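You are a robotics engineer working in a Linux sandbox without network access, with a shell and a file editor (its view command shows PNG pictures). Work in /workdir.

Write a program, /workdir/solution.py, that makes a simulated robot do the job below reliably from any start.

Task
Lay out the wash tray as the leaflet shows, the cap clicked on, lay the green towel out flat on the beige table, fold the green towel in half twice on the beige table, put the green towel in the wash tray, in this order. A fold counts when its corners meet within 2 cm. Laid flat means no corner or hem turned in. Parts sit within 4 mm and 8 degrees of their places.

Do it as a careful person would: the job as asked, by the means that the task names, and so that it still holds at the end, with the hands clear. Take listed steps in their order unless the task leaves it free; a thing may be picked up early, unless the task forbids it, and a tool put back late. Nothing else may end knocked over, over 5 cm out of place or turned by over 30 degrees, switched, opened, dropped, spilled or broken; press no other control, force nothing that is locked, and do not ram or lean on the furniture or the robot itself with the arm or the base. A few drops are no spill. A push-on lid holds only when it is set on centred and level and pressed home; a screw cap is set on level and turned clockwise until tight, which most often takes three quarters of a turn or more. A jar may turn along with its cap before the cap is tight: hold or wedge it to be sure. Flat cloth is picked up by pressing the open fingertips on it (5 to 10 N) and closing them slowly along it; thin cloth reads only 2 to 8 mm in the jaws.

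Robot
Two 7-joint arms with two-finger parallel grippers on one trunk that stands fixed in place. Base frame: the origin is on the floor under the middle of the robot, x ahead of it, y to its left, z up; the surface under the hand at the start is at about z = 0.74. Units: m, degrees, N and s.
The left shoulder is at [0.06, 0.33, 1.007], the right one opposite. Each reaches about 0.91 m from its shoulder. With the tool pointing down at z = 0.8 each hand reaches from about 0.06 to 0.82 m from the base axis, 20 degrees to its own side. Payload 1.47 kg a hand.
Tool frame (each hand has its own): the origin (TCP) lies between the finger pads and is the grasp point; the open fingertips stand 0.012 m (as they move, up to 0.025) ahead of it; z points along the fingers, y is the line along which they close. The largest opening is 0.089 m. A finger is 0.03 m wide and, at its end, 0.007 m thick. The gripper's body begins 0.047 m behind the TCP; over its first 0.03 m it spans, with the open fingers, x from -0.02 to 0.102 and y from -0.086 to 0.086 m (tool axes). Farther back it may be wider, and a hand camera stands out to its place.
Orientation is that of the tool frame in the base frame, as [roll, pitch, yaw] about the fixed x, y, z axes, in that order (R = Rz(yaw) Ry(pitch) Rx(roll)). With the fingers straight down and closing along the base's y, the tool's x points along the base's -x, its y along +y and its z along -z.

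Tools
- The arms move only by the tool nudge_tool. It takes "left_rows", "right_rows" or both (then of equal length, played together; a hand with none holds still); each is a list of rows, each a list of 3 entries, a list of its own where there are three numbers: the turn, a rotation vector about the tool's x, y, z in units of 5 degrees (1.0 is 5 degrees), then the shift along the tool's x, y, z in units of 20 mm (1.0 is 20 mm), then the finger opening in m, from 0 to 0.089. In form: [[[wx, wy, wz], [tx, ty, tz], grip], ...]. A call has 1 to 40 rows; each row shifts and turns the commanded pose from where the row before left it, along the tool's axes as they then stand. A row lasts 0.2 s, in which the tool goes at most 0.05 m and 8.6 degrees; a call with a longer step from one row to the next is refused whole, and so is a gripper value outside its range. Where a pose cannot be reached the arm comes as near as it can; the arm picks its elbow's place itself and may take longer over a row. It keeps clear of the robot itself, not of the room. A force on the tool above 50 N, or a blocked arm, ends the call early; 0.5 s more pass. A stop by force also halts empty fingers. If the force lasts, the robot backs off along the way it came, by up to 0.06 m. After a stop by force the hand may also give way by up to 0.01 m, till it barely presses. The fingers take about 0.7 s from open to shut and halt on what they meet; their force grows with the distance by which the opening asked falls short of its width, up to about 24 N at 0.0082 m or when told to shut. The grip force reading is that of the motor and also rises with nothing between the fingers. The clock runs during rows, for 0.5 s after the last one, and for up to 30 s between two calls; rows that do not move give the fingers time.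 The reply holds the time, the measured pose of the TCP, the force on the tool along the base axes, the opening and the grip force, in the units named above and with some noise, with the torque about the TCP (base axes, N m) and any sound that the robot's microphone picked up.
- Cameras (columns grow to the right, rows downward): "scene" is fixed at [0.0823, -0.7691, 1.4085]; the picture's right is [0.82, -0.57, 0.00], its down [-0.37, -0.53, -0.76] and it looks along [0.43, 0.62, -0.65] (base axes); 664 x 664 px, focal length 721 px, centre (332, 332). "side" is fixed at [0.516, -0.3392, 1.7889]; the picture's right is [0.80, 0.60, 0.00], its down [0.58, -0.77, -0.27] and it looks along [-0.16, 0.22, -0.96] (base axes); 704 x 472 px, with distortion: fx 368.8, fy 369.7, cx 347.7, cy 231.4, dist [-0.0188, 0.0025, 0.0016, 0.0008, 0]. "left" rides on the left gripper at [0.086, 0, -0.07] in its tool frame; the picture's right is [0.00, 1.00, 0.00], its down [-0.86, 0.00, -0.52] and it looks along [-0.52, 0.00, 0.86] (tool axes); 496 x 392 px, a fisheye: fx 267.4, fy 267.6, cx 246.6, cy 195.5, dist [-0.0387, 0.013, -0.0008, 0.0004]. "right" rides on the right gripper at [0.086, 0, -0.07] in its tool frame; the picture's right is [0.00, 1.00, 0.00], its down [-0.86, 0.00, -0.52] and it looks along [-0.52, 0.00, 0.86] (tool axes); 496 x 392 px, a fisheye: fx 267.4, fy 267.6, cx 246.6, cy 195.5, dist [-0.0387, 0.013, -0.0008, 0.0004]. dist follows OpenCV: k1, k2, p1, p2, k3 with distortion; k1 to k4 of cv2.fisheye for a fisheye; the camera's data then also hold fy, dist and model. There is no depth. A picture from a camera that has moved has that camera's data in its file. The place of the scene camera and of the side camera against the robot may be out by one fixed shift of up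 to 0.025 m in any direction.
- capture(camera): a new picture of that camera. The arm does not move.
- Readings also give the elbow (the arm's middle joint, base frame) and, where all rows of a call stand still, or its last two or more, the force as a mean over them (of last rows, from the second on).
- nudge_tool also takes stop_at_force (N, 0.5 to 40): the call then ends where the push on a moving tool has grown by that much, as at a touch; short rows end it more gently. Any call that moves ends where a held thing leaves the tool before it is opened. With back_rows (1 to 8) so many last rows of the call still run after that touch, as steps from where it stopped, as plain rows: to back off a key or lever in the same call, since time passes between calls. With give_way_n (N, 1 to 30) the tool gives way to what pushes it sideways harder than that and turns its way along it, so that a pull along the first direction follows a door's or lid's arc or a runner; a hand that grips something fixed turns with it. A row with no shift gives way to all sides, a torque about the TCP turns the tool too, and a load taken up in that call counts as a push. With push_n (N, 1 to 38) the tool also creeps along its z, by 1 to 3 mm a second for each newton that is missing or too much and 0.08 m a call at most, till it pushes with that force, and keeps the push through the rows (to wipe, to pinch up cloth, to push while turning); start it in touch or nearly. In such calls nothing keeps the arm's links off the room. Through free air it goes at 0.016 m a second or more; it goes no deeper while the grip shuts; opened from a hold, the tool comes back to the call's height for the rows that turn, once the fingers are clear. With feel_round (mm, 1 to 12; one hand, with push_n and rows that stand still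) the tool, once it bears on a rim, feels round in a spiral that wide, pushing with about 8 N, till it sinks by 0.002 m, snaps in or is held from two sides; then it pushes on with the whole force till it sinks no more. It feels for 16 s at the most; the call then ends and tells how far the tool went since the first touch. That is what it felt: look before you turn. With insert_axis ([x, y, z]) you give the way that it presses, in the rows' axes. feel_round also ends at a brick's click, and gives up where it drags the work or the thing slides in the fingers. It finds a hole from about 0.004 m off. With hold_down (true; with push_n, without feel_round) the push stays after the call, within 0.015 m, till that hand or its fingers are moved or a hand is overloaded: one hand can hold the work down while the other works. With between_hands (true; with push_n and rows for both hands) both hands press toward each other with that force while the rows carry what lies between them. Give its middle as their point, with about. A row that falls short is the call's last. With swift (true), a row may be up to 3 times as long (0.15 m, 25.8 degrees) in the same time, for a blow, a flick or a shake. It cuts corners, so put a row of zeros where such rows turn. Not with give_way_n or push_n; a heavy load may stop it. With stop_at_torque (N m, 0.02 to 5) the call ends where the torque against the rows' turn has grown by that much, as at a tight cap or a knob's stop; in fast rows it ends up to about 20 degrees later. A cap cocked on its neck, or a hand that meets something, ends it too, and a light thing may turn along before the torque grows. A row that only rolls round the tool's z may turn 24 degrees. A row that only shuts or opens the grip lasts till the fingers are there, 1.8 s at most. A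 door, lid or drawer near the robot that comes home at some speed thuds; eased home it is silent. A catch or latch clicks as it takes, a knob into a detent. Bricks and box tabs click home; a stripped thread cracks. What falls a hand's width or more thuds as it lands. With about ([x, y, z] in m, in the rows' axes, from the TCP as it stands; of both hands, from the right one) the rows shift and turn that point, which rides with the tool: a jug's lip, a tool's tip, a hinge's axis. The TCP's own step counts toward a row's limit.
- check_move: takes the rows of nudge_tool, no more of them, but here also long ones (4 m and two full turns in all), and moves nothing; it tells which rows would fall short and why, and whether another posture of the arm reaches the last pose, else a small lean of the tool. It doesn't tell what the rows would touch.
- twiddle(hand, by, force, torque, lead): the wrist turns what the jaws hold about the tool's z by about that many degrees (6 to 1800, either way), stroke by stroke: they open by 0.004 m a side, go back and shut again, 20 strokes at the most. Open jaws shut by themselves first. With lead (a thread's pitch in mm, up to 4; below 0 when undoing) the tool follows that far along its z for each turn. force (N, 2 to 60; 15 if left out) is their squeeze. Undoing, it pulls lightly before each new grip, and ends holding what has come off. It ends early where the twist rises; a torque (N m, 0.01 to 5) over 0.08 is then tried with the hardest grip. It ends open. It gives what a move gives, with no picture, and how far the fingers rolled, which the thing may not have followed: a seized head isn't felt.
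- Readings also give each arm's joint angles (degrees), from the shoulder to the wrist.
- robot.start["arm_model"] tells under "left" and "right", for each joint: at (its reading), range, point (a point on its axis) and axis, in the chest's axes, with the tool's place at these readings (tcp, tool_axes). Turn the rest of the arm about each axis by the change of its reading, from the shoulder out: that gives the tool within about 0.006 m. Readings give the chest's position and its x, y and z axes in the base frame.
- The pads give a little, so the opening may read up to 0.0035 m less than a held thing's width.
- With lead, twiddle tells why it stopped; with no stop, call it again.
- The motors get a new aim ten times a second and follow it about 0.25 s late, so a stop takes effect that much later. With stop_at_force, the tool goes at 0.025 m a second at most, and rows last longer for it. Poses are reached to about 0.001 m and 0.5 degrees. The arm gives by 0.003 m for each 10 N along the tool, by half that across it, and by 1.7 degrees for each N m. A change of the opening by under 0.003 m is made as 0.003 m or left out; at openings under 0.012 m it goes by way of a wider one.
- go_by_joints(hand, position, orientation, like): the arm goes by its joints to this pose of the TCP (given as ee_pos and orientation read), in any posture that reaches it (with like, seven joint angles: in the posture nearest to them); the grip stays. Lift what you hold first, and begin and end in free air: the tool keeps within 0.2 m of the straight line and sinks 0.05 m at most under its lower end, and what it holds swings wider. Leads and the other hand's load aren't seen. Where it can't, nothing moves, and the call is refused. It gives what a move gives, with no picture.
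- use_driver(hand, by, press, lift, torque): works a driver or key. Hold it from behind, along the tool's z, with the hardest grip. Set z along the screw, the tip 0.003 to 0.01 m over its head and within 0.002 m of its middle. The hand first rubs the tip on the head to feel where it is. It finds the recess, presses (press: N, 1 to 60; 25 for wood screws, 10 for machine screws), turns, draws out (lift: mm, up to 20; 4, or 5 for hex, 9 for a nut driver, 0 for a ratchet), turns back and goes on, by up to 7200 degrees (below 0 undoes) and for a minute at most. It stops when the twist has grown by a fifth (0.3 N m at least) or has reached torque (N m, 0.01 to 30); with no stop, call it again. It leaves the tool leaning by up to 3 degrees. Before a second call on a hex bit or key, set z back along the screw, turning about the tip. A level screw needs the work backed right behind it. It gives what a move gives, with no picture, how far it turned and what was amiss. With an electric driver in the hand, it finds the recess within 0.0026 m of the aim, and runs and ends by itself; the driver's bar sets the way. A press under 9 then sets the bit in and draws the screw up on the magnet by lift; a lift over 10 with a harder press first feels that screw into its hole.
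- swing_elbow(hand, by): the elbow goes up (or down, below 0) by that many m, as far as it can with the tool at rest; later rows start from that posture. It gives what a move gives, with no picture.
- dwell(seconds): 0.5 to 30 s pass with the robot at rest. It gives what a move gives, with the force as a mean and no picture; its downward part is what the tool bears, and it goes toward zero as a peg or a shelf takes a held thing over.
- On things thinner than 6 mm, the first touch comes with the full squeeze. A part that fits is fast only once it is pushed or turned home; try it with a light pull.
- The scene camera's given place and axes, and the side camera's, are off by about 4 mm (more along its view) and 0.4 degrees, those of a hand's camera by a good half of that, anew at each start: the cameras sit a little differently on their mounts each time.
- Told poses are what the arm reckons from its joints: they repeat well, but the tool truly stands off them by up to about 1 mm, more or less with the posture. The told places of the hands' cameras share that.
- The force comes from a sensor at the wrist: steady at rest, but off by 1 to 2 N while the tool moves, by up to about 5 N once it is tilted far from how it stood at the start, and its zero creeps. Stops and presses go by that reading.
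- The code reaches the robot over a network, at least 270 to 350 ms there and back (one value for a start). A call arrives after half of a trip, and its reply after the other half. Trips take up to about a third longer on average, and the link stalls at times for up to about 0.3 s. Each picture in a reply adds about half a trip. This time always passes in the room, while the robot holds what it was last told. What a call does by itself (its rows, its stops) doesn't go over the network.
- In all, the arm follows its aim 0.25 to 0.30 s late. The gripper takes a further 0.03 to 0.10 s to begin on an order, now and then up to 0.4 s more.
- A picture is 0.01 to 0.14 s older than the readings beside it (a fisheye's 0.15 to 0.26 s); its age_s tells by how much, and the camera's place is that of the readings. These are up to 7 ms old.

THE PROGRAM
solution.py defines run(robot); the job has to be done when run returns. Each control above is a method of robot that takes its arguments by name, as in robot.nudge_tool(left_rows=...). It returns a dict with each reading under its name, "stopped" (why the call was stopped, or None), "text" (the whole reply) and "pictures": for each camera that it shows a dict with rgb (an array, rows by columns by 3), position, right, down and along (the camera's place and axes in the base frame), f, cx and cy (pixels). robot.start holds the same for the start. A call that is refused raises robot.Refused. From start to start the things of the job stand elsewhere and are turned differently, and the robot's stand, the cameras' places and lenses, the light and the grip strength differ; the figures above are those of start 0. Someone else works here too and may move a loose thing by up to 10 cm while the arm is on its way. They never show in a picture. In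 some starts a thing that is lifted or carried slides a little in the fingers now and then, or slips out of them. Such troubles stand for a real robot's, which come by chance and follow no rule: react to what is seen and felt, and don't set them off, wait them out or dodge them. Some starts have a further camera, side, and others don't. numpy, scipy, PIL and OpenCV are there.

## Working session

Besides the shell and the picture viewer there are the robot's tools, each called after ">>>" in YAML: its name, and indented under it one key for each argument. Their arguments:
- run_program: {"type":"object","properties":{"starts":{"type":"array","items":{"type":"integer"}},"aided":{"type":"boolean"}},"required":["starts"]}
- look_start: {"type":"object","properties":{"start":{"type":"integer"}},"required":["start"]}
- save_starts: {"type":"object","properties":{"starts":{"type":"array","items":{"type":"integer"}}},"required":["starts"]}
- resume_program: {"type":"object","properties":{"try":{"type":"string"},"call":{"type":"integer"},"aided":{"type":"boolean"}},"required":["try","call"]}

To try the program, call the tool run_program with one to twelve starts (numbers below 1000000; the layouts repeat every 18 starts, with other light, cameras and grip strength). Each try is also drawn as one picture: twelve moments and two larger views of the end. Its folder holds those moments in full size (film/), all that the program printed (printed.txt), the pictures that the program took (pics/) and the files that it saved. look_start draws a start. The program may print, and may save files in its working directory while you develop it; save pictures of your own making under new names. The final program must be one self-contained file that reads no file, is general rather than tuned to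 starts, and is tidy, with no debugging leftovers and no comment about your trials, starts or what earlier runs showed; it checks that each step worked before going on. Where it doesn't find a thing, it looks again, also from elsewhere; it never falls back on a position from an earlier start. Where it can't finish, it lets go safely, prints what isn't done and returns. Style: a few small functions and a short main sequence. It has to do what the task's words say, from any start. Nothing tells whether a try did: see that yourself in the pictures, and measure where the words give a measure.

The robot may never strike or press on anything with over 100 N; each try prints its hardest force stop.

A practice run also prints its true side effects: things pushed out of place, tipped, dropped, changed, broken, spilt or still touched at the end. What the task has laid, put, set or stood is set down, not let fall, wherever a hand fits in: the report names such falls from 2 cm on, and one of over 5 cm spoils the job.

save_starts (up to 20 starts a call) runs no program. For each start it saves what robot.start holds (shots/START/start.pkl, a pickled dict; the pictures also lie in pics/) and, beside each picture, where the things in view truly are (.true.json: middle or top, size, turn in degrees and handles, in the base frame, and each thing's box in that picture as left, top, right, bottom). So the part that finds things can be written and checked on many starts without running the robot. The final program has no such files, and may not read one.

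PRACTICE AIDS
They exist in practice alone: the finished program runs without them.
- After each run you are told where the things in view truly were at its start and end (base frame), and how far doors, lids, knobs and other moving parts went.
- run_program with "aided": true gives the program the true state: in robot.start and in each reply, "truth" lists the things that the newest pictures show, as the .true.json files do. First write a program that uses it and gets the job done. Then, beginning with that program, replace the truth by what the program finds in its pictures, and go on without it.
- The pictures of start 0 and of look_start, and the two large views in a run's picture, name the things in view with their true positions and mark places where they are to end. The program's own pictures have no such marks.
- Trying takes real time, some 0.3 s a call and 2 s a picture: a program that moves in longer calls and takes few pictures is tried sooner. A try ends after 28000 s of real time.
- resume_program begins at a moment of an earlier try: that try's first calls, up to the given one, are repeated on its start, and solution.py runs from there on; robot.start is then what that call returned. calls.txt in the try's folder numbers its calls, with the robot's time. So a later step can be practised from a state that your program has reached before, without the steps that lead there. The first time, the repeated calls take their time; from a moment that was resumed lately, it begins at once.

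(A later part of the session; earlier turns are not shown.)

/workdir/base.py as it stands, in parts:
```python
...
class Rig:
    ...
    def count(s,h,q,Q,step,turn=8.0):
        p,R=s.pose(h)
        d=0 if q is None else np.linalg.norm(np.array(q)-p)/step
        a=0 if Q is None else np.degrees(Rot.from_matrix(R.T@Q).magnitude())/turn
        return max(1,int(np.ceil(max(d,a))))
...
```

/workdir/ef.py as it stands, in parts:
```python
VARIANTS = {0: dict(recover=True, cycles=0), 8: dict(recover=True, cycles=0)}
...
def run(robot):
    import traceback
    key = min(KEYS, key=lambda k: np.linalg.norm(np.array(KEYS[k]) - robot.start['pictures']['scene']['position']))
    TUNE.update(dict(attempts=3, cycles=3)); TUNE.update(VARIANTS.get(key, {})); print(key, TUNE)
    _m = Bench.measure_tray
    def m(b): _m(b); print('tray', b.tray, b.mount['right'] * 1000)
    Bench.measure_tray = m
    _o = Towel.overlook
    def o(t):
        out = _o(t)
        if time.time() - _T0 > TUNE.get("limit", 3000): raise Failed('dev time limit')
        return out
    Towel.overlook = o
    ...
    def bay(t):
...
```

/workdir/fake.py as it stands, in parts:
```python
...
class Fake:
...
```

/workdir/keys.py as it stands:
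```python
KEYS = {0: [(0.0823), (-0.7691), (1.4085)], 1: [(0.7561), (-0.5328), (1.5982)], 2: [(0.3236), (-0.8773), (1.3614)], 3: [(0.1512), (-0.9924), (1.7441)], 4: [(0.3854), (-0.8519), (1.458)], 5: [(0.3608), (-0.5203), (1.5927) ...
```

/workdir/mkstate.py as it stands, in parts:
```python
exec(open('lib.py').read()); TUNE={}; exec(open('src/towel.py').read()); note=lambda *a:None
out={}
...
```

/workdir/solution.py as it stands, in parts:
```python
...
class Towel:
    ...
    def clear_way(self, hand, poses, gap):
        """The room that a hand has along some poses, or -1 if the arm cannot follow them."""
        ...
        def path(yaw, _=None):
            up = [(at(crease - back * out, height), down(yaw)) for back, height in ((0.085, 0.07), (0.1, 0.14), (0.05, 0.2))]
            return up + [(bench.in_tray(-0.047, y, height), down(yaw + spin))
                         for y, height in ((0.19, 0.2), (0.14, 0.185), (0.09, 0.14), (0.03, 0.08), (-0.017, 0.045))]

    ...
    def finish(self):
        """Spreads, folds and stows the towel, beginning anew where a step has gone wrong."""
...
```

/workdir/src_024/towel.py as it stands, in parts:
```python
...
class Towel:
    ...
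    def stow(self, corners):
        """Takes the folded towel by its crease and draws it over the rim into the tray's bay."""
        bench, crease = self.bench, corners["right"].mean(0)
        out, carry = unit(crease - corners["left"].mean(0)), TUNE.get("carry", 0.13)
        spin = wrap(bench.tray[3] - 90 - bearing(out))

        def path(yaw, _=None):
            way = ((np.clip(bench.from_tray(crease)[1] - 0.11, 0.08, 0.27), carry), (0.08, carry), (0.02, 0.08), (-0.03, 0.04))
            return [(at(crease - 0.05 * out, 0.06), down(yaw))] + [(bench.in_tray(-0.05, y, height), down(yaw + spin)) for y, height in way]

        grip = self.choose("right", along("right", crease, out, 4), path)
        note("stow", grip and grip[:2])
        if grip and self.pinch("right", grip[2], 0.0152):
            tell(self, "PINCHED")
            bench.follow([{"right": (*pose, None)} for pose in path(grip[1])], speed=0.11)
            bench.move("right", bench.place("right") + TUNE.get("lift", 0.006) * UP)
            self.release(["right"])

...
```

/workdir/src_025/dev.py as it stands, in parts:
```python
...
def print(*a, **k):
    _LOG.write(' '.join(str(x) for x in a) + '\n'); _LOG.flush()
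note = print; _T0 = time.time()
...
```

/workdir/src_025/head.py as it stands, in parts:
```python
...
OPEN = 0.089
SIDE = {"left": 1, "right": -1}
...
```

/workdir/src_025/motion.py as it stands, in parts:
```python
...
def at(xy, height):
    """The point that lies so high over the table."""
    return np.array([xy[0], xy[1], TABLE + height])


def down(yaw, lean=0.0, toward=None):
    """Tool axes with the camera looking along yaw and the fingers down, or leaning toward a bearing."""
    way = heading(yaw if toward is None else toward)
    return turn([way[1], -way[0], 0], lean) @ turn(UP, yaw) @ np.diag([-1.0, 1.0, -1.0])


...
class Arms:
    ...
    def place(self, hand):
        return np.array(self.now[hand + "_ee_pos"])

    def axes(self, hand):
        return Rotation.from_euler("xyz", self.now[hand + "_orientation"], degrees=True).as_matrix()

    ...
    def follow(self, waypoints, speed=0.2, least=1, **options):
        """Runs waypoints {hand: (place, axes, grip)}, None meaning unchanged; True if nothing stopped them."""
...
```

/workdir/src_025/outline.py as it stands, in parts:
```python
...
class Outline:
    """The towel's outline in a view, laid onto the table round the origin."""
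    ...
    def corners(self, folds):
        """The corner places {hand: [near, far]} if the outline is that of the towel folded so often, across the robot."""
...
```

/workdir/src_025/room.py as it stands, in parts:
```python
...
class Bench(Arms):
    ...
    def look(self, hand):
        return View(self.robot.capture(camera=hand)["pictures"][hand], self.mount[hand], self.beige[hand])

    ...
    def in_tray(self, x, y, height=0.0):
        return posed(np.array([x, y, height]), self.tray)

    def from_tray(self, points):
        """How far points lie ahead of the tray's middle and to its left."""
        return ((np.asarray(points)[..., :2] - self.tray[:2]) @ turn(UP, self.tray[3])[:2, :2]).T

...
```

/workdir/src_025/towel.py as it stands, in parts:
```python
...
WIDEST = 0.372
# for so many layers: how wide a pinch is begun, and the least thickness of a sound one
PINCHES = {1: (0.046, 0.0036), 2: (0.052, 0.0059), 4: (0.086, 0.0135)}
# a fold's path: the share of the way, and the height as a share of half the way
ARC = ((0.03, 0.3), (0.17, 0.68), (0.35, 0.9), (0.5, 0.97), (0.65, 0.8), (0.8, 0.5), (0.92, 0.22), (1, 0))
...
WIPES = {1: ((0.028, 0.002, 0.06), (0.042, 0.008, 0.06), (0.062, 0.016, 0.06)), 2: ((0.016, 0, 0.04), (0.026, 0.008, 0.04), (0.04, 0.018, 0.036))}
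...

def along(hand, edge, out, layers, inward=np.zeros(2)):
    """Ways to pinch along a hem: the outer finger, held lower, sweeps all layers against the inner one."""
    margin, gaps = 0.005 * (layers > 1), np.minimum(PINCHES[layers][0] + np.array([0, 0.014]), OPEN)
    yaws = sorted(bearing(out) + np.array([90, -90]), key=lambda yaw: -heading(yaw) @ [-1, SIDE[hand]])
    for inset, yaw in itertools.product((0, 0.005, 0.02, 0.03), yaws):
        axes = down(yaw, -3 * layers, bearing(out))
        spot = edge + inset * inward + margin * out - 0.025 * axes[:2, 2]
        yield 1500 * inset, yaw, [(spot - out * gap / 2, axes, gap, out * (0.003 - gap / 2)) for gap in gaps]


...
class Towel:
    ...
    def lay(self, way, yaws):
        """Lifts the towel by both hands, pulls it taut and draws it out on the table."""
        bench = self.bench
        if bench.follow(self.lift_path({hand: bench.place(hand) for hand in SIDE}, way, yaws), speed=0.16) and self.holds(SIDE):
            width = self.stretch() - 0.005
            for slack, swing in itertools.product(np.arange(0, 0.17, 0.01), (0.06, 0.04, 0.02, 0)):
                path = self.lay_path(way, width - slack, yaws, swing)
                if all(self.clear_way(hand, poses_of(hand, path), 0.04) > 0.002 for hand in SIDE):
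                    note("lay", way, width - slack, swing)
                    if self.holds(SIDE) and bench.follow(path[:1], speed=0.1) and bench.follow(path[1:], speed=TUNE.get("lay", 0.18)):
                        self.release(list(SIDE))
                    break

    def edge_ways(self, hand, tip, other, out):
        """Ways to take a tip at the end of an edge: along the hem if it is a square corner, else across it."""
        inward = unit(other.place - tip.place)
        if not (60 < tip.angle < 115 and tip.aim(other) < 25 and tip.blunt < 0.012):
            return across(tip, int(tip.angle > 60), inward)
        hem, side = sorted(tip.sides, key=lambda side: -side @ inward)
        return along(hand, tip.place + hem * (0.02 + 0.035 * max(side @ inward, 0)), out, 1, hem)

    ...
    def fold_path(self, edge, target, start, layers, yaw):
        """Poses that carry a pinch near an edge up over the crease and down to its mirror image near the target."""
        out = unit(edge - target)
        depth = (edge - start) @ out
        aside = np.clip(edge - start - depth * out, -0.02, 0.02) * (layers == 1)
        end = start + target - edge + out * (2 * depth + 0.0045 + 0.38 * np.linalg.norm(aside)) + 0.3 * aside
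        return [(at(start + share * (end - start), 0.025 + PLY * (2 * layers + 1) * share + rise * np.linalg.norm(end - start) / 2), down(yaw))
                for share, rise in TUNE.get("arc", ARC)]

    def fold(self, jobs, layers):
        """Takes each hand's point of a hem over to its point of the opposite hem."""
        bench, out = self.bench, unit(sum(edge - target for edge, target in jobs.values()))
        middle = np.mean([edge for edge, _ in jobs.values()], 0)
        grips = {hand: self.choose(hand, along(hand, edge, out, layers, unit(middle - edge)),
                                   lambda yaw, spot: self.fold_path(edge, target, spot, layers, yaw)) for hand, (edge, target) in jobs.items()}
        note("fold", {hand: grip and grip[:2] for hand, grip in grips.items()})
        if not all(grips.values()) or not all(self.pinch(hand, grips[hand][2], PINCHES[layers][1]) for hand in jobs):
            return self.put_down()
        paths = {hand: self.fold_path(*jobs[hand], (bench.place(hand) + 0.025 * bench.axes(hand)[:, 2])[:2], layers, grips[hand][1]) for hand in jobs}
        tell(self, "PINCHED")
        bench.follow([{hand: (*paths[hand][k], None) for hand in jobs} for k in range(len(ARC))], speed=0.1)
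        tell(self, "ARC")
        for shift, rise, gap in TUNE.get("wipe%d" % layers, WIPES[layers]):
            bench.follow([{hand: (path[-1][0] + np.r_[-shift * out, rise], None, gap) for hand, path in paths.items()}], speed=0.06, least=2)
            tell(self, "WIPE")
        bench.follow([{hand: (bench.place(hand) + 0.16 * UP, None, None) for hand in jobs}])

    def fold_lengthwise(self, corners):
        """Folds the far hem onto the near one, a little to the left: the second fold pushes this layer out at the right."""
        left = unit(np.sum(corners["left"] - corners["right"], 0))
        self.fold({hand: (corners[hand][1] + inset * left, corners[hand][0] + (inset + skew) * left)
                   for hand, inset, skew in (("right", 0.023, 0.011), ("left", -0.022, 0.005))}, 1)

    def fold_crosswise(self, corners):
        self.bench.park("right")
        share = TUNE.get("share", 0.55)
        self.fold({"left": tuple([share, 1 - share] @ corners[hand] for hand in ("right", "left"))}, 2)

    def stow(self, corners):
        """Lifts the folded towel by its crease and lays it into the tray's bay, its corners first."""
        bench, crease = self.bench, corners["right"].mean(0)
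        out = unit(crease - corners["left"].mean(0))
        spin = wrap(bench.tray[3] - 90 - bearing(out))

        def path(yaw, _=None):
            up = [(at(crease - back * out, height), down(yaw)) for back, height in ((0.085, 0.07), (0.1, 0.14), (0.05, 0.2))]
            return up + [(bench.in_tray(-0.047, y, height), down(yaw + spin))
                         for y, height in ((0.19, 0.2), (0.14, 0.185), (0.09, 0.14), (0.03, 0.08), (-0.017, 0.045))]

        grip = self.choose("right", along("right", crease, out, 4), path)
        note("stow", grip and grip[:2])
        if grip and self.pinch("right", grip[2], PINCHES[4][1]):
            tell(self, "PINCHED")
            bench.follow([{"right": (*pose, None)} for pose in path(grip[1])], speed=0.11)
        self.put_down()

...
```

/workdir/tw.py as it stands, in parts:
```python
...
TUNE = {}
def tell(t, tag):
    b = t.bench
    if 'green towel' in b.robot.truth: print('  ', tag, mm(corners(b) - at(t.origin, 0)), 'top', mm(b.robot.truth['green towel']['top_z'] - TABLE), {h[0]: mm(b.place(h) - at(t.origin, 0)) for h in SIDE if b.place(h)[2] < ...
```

```bash
cd /workdir; python3 - <<'E'
import re
p='src/towel.py'; s=open(p).read()
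def rep(a,b):
    global s
    assert s.count(a)==1,(a,s.count(a)); s=s.replace(a,b)
rep('''# for so many layers: how wide a pinch is begun, and the least thickness of a sound one
PINCHES = {1: (0.046, 0.0036), 2: (0.052, 0.0059), 4: (0.086, 0.0135)}''','''# for so many layers: how much cloth a pinch takes in, and the least thickness of a sound one
PINCHES = {1: (0.046, 0.0036), 2: (0.047, 0.0059), 4: (0.081, 0.0135)}''')
rep('''def along(hand, edge, out, layers, inward=np.zeros(2)):
    """Ways to pinch along a hem: the outer finger, held lower, sweeps all layers against the inner one."""
    margin, gaps = 0.005 * (layers > 1), np.minimum(PINCHES[layers][0] + np.array([0, 0.014]), OPEN)
''','''def along(hand, edge, out, layers, inward=np.zeros(2), margin=0.005):
    """Ways to pinch along a hem: the outer finger, held lower, sweeps all layers against the inner one."""
    gaps = np.minimum(PINCHES[layers][0] + margin + np.array([0, 0.014]), OPEN)
''')
rep('''max(side @ inward, 0)), out, 1, hem)''','''max(side @ inward, 0)), out, 1, hem, 0.0)''')
rep('''        end = start + target - edge + out * (2 * depth + 0.0045 + 0.38 * np.linalg.norm(aside)) + 0.3 * aside
''','''        end = start + target - edge + out * (2 * depth + 0.003 * layers - 0.0015) + 0.2 * aside
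''')
rep('''    def fold(self, jobs, layers):
        """Takes each hand's point of a hem over to its point of the opposite hem."""
''','''    def drift(self, hand, corner):
        """How far a corner has been pulled since it was seen, as that hand's camera shows it."""
        shifts = [tip.place - corner for tip in Outline(self.bench.look(hand), self.origin).tips]
        note("drift", hand, corner - self.origin, sorted(shifts, key=np.linalg.norm)[:1])
        return min((shift for shift in shifts if np.linalg.norm(shift) < 0.03), key=np.linalg.norm, default=np.zeros(2))

    def fold(self, jobs, layers, watched=()):
        """Takes each hand's point of a hem over to its point of the opposite hem, following the watched corners there."""
''')
rep('''        paths = {hand: self.fold_path(*jobs[hand], (bench.place(hand) + 0.025 * bench.axes(hand)[:, 2])[:2], layers, grips[hand][1]) for hand in jobs}
        tell(self, "PINCHED")
        bench.follow([{hand: (*paths[hand][k], None) for hand in jobs} for k in range(len(ARC))], speed=0.1)
        tell(self, "ARC")
        for shift, rise, gap in TUNE.get("wipe%d" % layers, WIPES[layers]):
''','''        starts = {hand: (bench.place(hand) + 0.025 * bench.axes(hand)[:, 2])[:2] for hand in jobs}
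        paths = {hand: self.fold_path(*jobs[hand], starts[hand], layers, grips[hand][1]) for hand in jobs}
        tell(self, "PINCHED")
        bench.follow([{hand: (*paths[hand][k], None) for hand in jobs} for k in range(4)], speed=0.1)
        for hand, corner in watched:
            edge, target = jobs[hand]
            paths[hand] = self.fold_path(edge, target + self.drift(hand, corner), starts[hand], layers, grips[hand][1])
        tell(self, "TOP")
        bench.follow([{hand: (*paths[hand][k], None) for hand in jobs} for k in range(4, len(ARC))], speed=0.1)
        tell(self, "ARC")
        for shift, rise, gap in WIPES[layers]:
''')
rep('''in TUNE.get("arc", ARC)]''','''in ARC]''')
rep('''(("right", 0.023, 0.011), ("left", -0.022, 0.005))}, 1)''','''(("right", 0.023, 0.012), ("left", -0.022, 0.003))},
                  1, [(hand, corners[hand][0]) for hand in SIDE])''')
rep('''        share = TUNE.get("share", 0.55)
        self.fold({"left": tuple([share, 1 - share] @ corners[hand] for hand in ("right", "left"))}, 2)''','''        self.fold({"left": tuple([0.55, 0.45] @ corners[hand] for hand in ("right", "left"))}, 2)''')
rep('''"""Lifts the folded towel by its crease and lays it into the tray's bay, its corners first."""''','''"""Takes the folded towel by its crease and draws it over the rim into the tray's bay."""''')
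rep('''            up = [(at(crease - back * out, height), down(yaw)) for back, height in ((0.085, 0.07), (0.1, 0.14), (0.05, 0.2))]
            return up + [(bench.in_tray(-0.047, y, height), down(yaw + spin))
                         for y, height in ((0.19, 0.2), (0.14, 0.185), (0.09, 0.14), (0.03, 0.08), (-0.017, 0.045))]
''','''            way = ((np.clip(bench.from_tray(crease)[1] - 0.11, 0.09, 0.27), 0.13), (0.08, 0.13), (0.02, 0.08), (-0.022, 0.046))
            return [(at(crease - 0.06 * out, 0.06), down(yaw))] + [(bench.in_tray(-0.048, y, height), down(yaw + spin)) for y, height in way]
''')
rep('speed=TUNE.get("lay", 0.18)','speed=0.18')
open(p,'w').write(s)

p='ef.py'; s=open(p).read()
a=s.index("    key = min(KEYS"); b=s.index("    _m = Bench")
s=s[:a]+"    key = int(sum(robot.start['pictures']['scene']['position']) * 1e4) % 6\n    TUNE.update(dict(attempts=3, cycles=0, limit=3400)); TUNE.update(VARIANTS.get(key, {})); print(key, TUNE)\n"+s[b:]
s=re.sub(r'VARIANTS = .*','VARIANTS = {0: dict(recover=True, limit=4000)}',s,1)
open(p,'w').write(s)
E
./mk.sh; timeout 500 python3 /tmp/sm.py 258 269 279 269 290 307 330 353 368 380 2>&1 | tail -5; grep -v '  #' /tmp/fk/log.txt | cut -c1-160 | grep -A12 '^fold' | head -40; cat /tmp/sm.py
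```

```text
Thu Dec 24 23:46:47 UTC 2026
leaflet [0.39 0.09 0.   0.  ] 51.231255
failed the towel is not laid out flat
fold {'right': (np.float64(52.54221895521036), np.float64(-91.1318215280375)), 'left': (30.0, np.float64(88.8681784719625))}
pinch weak 0.005 0.1
pinch right 0.051 0.005 0.1 0.029000000000000026
pinch weak 0.005 0.1
pinch left 0.051 0.005 0.1 0.029000000000000026
   PINCHED [[180, 195, 3], [-93, 198, 4], [-94, 583, 3], [179, 593, 3]] top 9 {'l': [140, 551, 29], 'r': [139, 216, 29]}
     TRUE towel [[0.307, -0.135, 0.758], [0.304, -0.144, 0.744], [0.304, 0.249, 0.743], [0.293, 0.244, 0.746]] 0.761 0.51 
drift left [-0.0958  0.5865] [array([-0.0086,  0.008 ])]
     TRUE towel [[0.295, 0.261, 0.753], [0.292, 0.251, 0.758], [0.304, 0.255, 0.743], [0.293, 0.251, 0.746]] 0.781 0.27 
drift right [-0.096  0.194] [array([0.0025, 0.2003])]
   TOP [[-100, 602, 13], [-103, 592, 18], [-91, 596, 3], [-102, 592, 6]] top 41 {'l': [44, 552, 127], 'r': [43, 221, 127]}
   ARC [[-100, 602, 13], [-103, 592, 18], [-91, 596, 3], [-102, 592, 6]] top 41 {'l': [-60, 559, 44], 'r': [-51, 226, 44]}
   WIPE [[-100, 602, 13], [-103, 592, 18], [-91, 596, 3], [-102, 592, 6]] top 41 {'l': [-88, 559, 46], 'r': [-80, 226, 46]}
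import sys,pickle,os
sys.path.insert(0,'/workdir'); from fake import Fake
run='022_start33'
import glob
pics=[f'/workdir/runs/{run}/cap{n:03d}.pkl' for n in map(int,sys.argv[1:])]
os.makedirs('/tmp/fk',exist_ok=True); os.chdir('/tmp/fk'); g={}
exec(compile(open('/workdir/solution.py').read(),'solution.py','exec'),g)
L={}; exec(open('/workdir/lib.py').read(),L); b0=L['bench_of'](run)
r=g['Spy'](Fake(f'/workdir/runs/{run}/start.pkl',pics)); b=g['Bench'](r); b.tray,b.clutter,b.leaflet,b.mount=b0.tray,b0.clutter,b0.leaflet,b0.mount
try: g['Towel'](b,b.leaflet).finish()
except g['Failed'] as e: print('failed',e)<stdin>:66: DeprecationWarning: 'count' is passed as positional argument
```

```bash
cd /workdir; cat > /tmp/c1.py <<'E'
import sys,pickle,os
sys.path.insert(0,'/workdir'); from fake import Fake
run='022_start33'
os.chdir('/tmp/fk'); g={}
exec(compile(open('/workdir/solution.py').read(),'solution.py','exec'),g)
L={}; exec(open('/workdir/lib.py').read(),L); b0=L['bench_of'](run)
r=g['Spy'](Fake(f'/workdir/runs/{run}/start.pkl',[f'/workdir/runs/{run}/cap{n:03d}.pkl' for n in (258,269,279,269,290,307,330)])); b=g['Bench'](r); b.tray,b.clutter,b.leaflet,b.mount=b0.tray,b0.clutter,b0.leaflet,b0.mount
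T=g['Towel']; np=g['np']
def fold(t,jobs,layers,w=()):
    out=g['unit'](sum(e-x for e,x in jobs.values())); middle=np.mean([e for e,_ in jobs.values()],0)
    for hand,(edge,target) in jobs.items():
      for margin in (0,.005):
        for cost,yaw,p in g['along'](hand,edge,out,layers,g['unit'](middle-edge),margin):
            spot,axes,gap,shift=p[0]
            poses=[(g['at'](spot,.03),axes)]+t.fold_path(edge,target,spot+shift,layers,yaw)
            print(hand,margin,cost,round(yaw),(spot-t.origin).round(3),[round(t.clear_way(hand,[q],gap)*1000) for q in poses])
    sys.exit()
T.fold=fold
T(b,b.leaflet).finish()
E
python3 /tmp/c1.py
```

```text
leaflet [0.39 0.09 0.   0.  ] 51.231255
right 0 0 -91 [0.159 0.215] [10, 41, 75, 94, 101, 93, 79, 69, 66]
right 0 0 89 [0.159 0.215] [10, 41, 75, 94, 101, 93, 79, 69, 66]
right 0 7.5 -91 [0.159 0.22 ] [9, 40, 78, 97, 103, 95, 83, 73, 70]
right 0 7.5 89 [0.159 0.22 ] [9, 40, 78, 97, 103, 95, 83, 73, 70]
right 0 30.0 -91 [0.159 0.235] [7, 39, 78, 106, 112, 104, 93, 85, 72]
right 0 30.0 89 [0.159 0.235] [7, 39, 78, 106, 112, 104, 93, 85, 70]
right 0 45.0 -91 [0.159 0.245] [10, 41, 78, 144, 154, 111, 102, 91, 72]
right 0 45.0 89 [0.159 0.245] [10, 41, 78, 144, 154, 111, 102, 90, 72]
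right 0.005 0 -91 [0.162 0.215] [5, 39, 75, 95, 101, 92, 79, 69, 66]
right 0.005 0 89 [0.162 0.215] [5, 39, 75, 95, 101, 92, 79, 69, 66]
right 0.005 7.5 -91 [0.162 0.22 ] [5, 38, 76, 97, 104, 95, 83, 73, 70]
right 0.005 7.5 89 [0.162 0.22 ] [5, 38, 76, 97, 104, 95, 83, 73, 70]
right 0.005 30.0 -91 [0.162 0.235] [5, 37, 76, 106, 112, 104, 93, 85, 72]
right 0.005 30.0 89 [0.162 0.235] [5, 37, 76, 106, 112, 104, 93, 85, 70]
right 0.005 45.0 -91 [0.162 0.245] [5, 39, 76, 144, 154, 111, 102, 91, 72]
right 0.005 45.0 89 [0.162 0.245] [5, 39, 76, 144, 154, 111, 102, 90, 72]
left 0 0 89 [0.16  0.571] [-3, -6, 22, 33, 39, 32, 33, 31, 31]
left 0 0 -91 [0.16  0.571] [-17, -20, -2, 13, 21, 13, 26, 7, -10]
left 0 7.5 89 [0.16  0.566] [1, -1, 24, 37, 42, 36, 36, 35, 35]
left 0 7.5 -91 [0.16  0.566] [-16, -18, -3, 13, 21, 13, 26, 8, -8]
left 0 30.0 89 [0.16  0.551] [15, 14, 32, 46, 51, 43, 42, 48, 47]
left 0 30.0 -91 [0.16  0.551] [-17, -20, -4, 13, 21, 13, 26, 13, 1]
left 0 45.0 89 [0.16  0.541] [25, 23, 39, 51, 57, 49, 48, 57, 57]
left 0 45.0 -91 [0.16  0.541] [-10, -20, 0, 14, 21, 13, 25, 20, 10]
left 0.005 0 89 [0.162 0.571] [-2, -6, 22, 33, 39, 32, 33, 31, 31]
left 0.005 0 -91 [0.162 0.571] [-16, -20, -2, 13, 21, 13, 26, 7, -10]
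left 0.005 7.5 89 [0.162 0.566] [3, -1, 24, 37, 42, 36, 36, 35, 35]
left 0.005 7.5 -91 [0.162 0.566] [-16, -18, -3, 13, 21, 13, 26, 8, -8]
left 0.005 30.0 89 [0.162 0.551] [16, 14, 32, 46, 51, 43, 42, 48, 47]
left 0.005 30.0 -91 [0.162 0.551] [-16, -20, -4, 13, 21, 13, 26, 13, 1]
left 0.005 45.0 89 [0.162 0.541] [26, 23, 39, 51, 57, 49, 48, 57, 57]
left 0.005 45.0 -91 [0.162 0.541] [-9, -20, 0, 14, 21, 13, 25, 20, 10]
```

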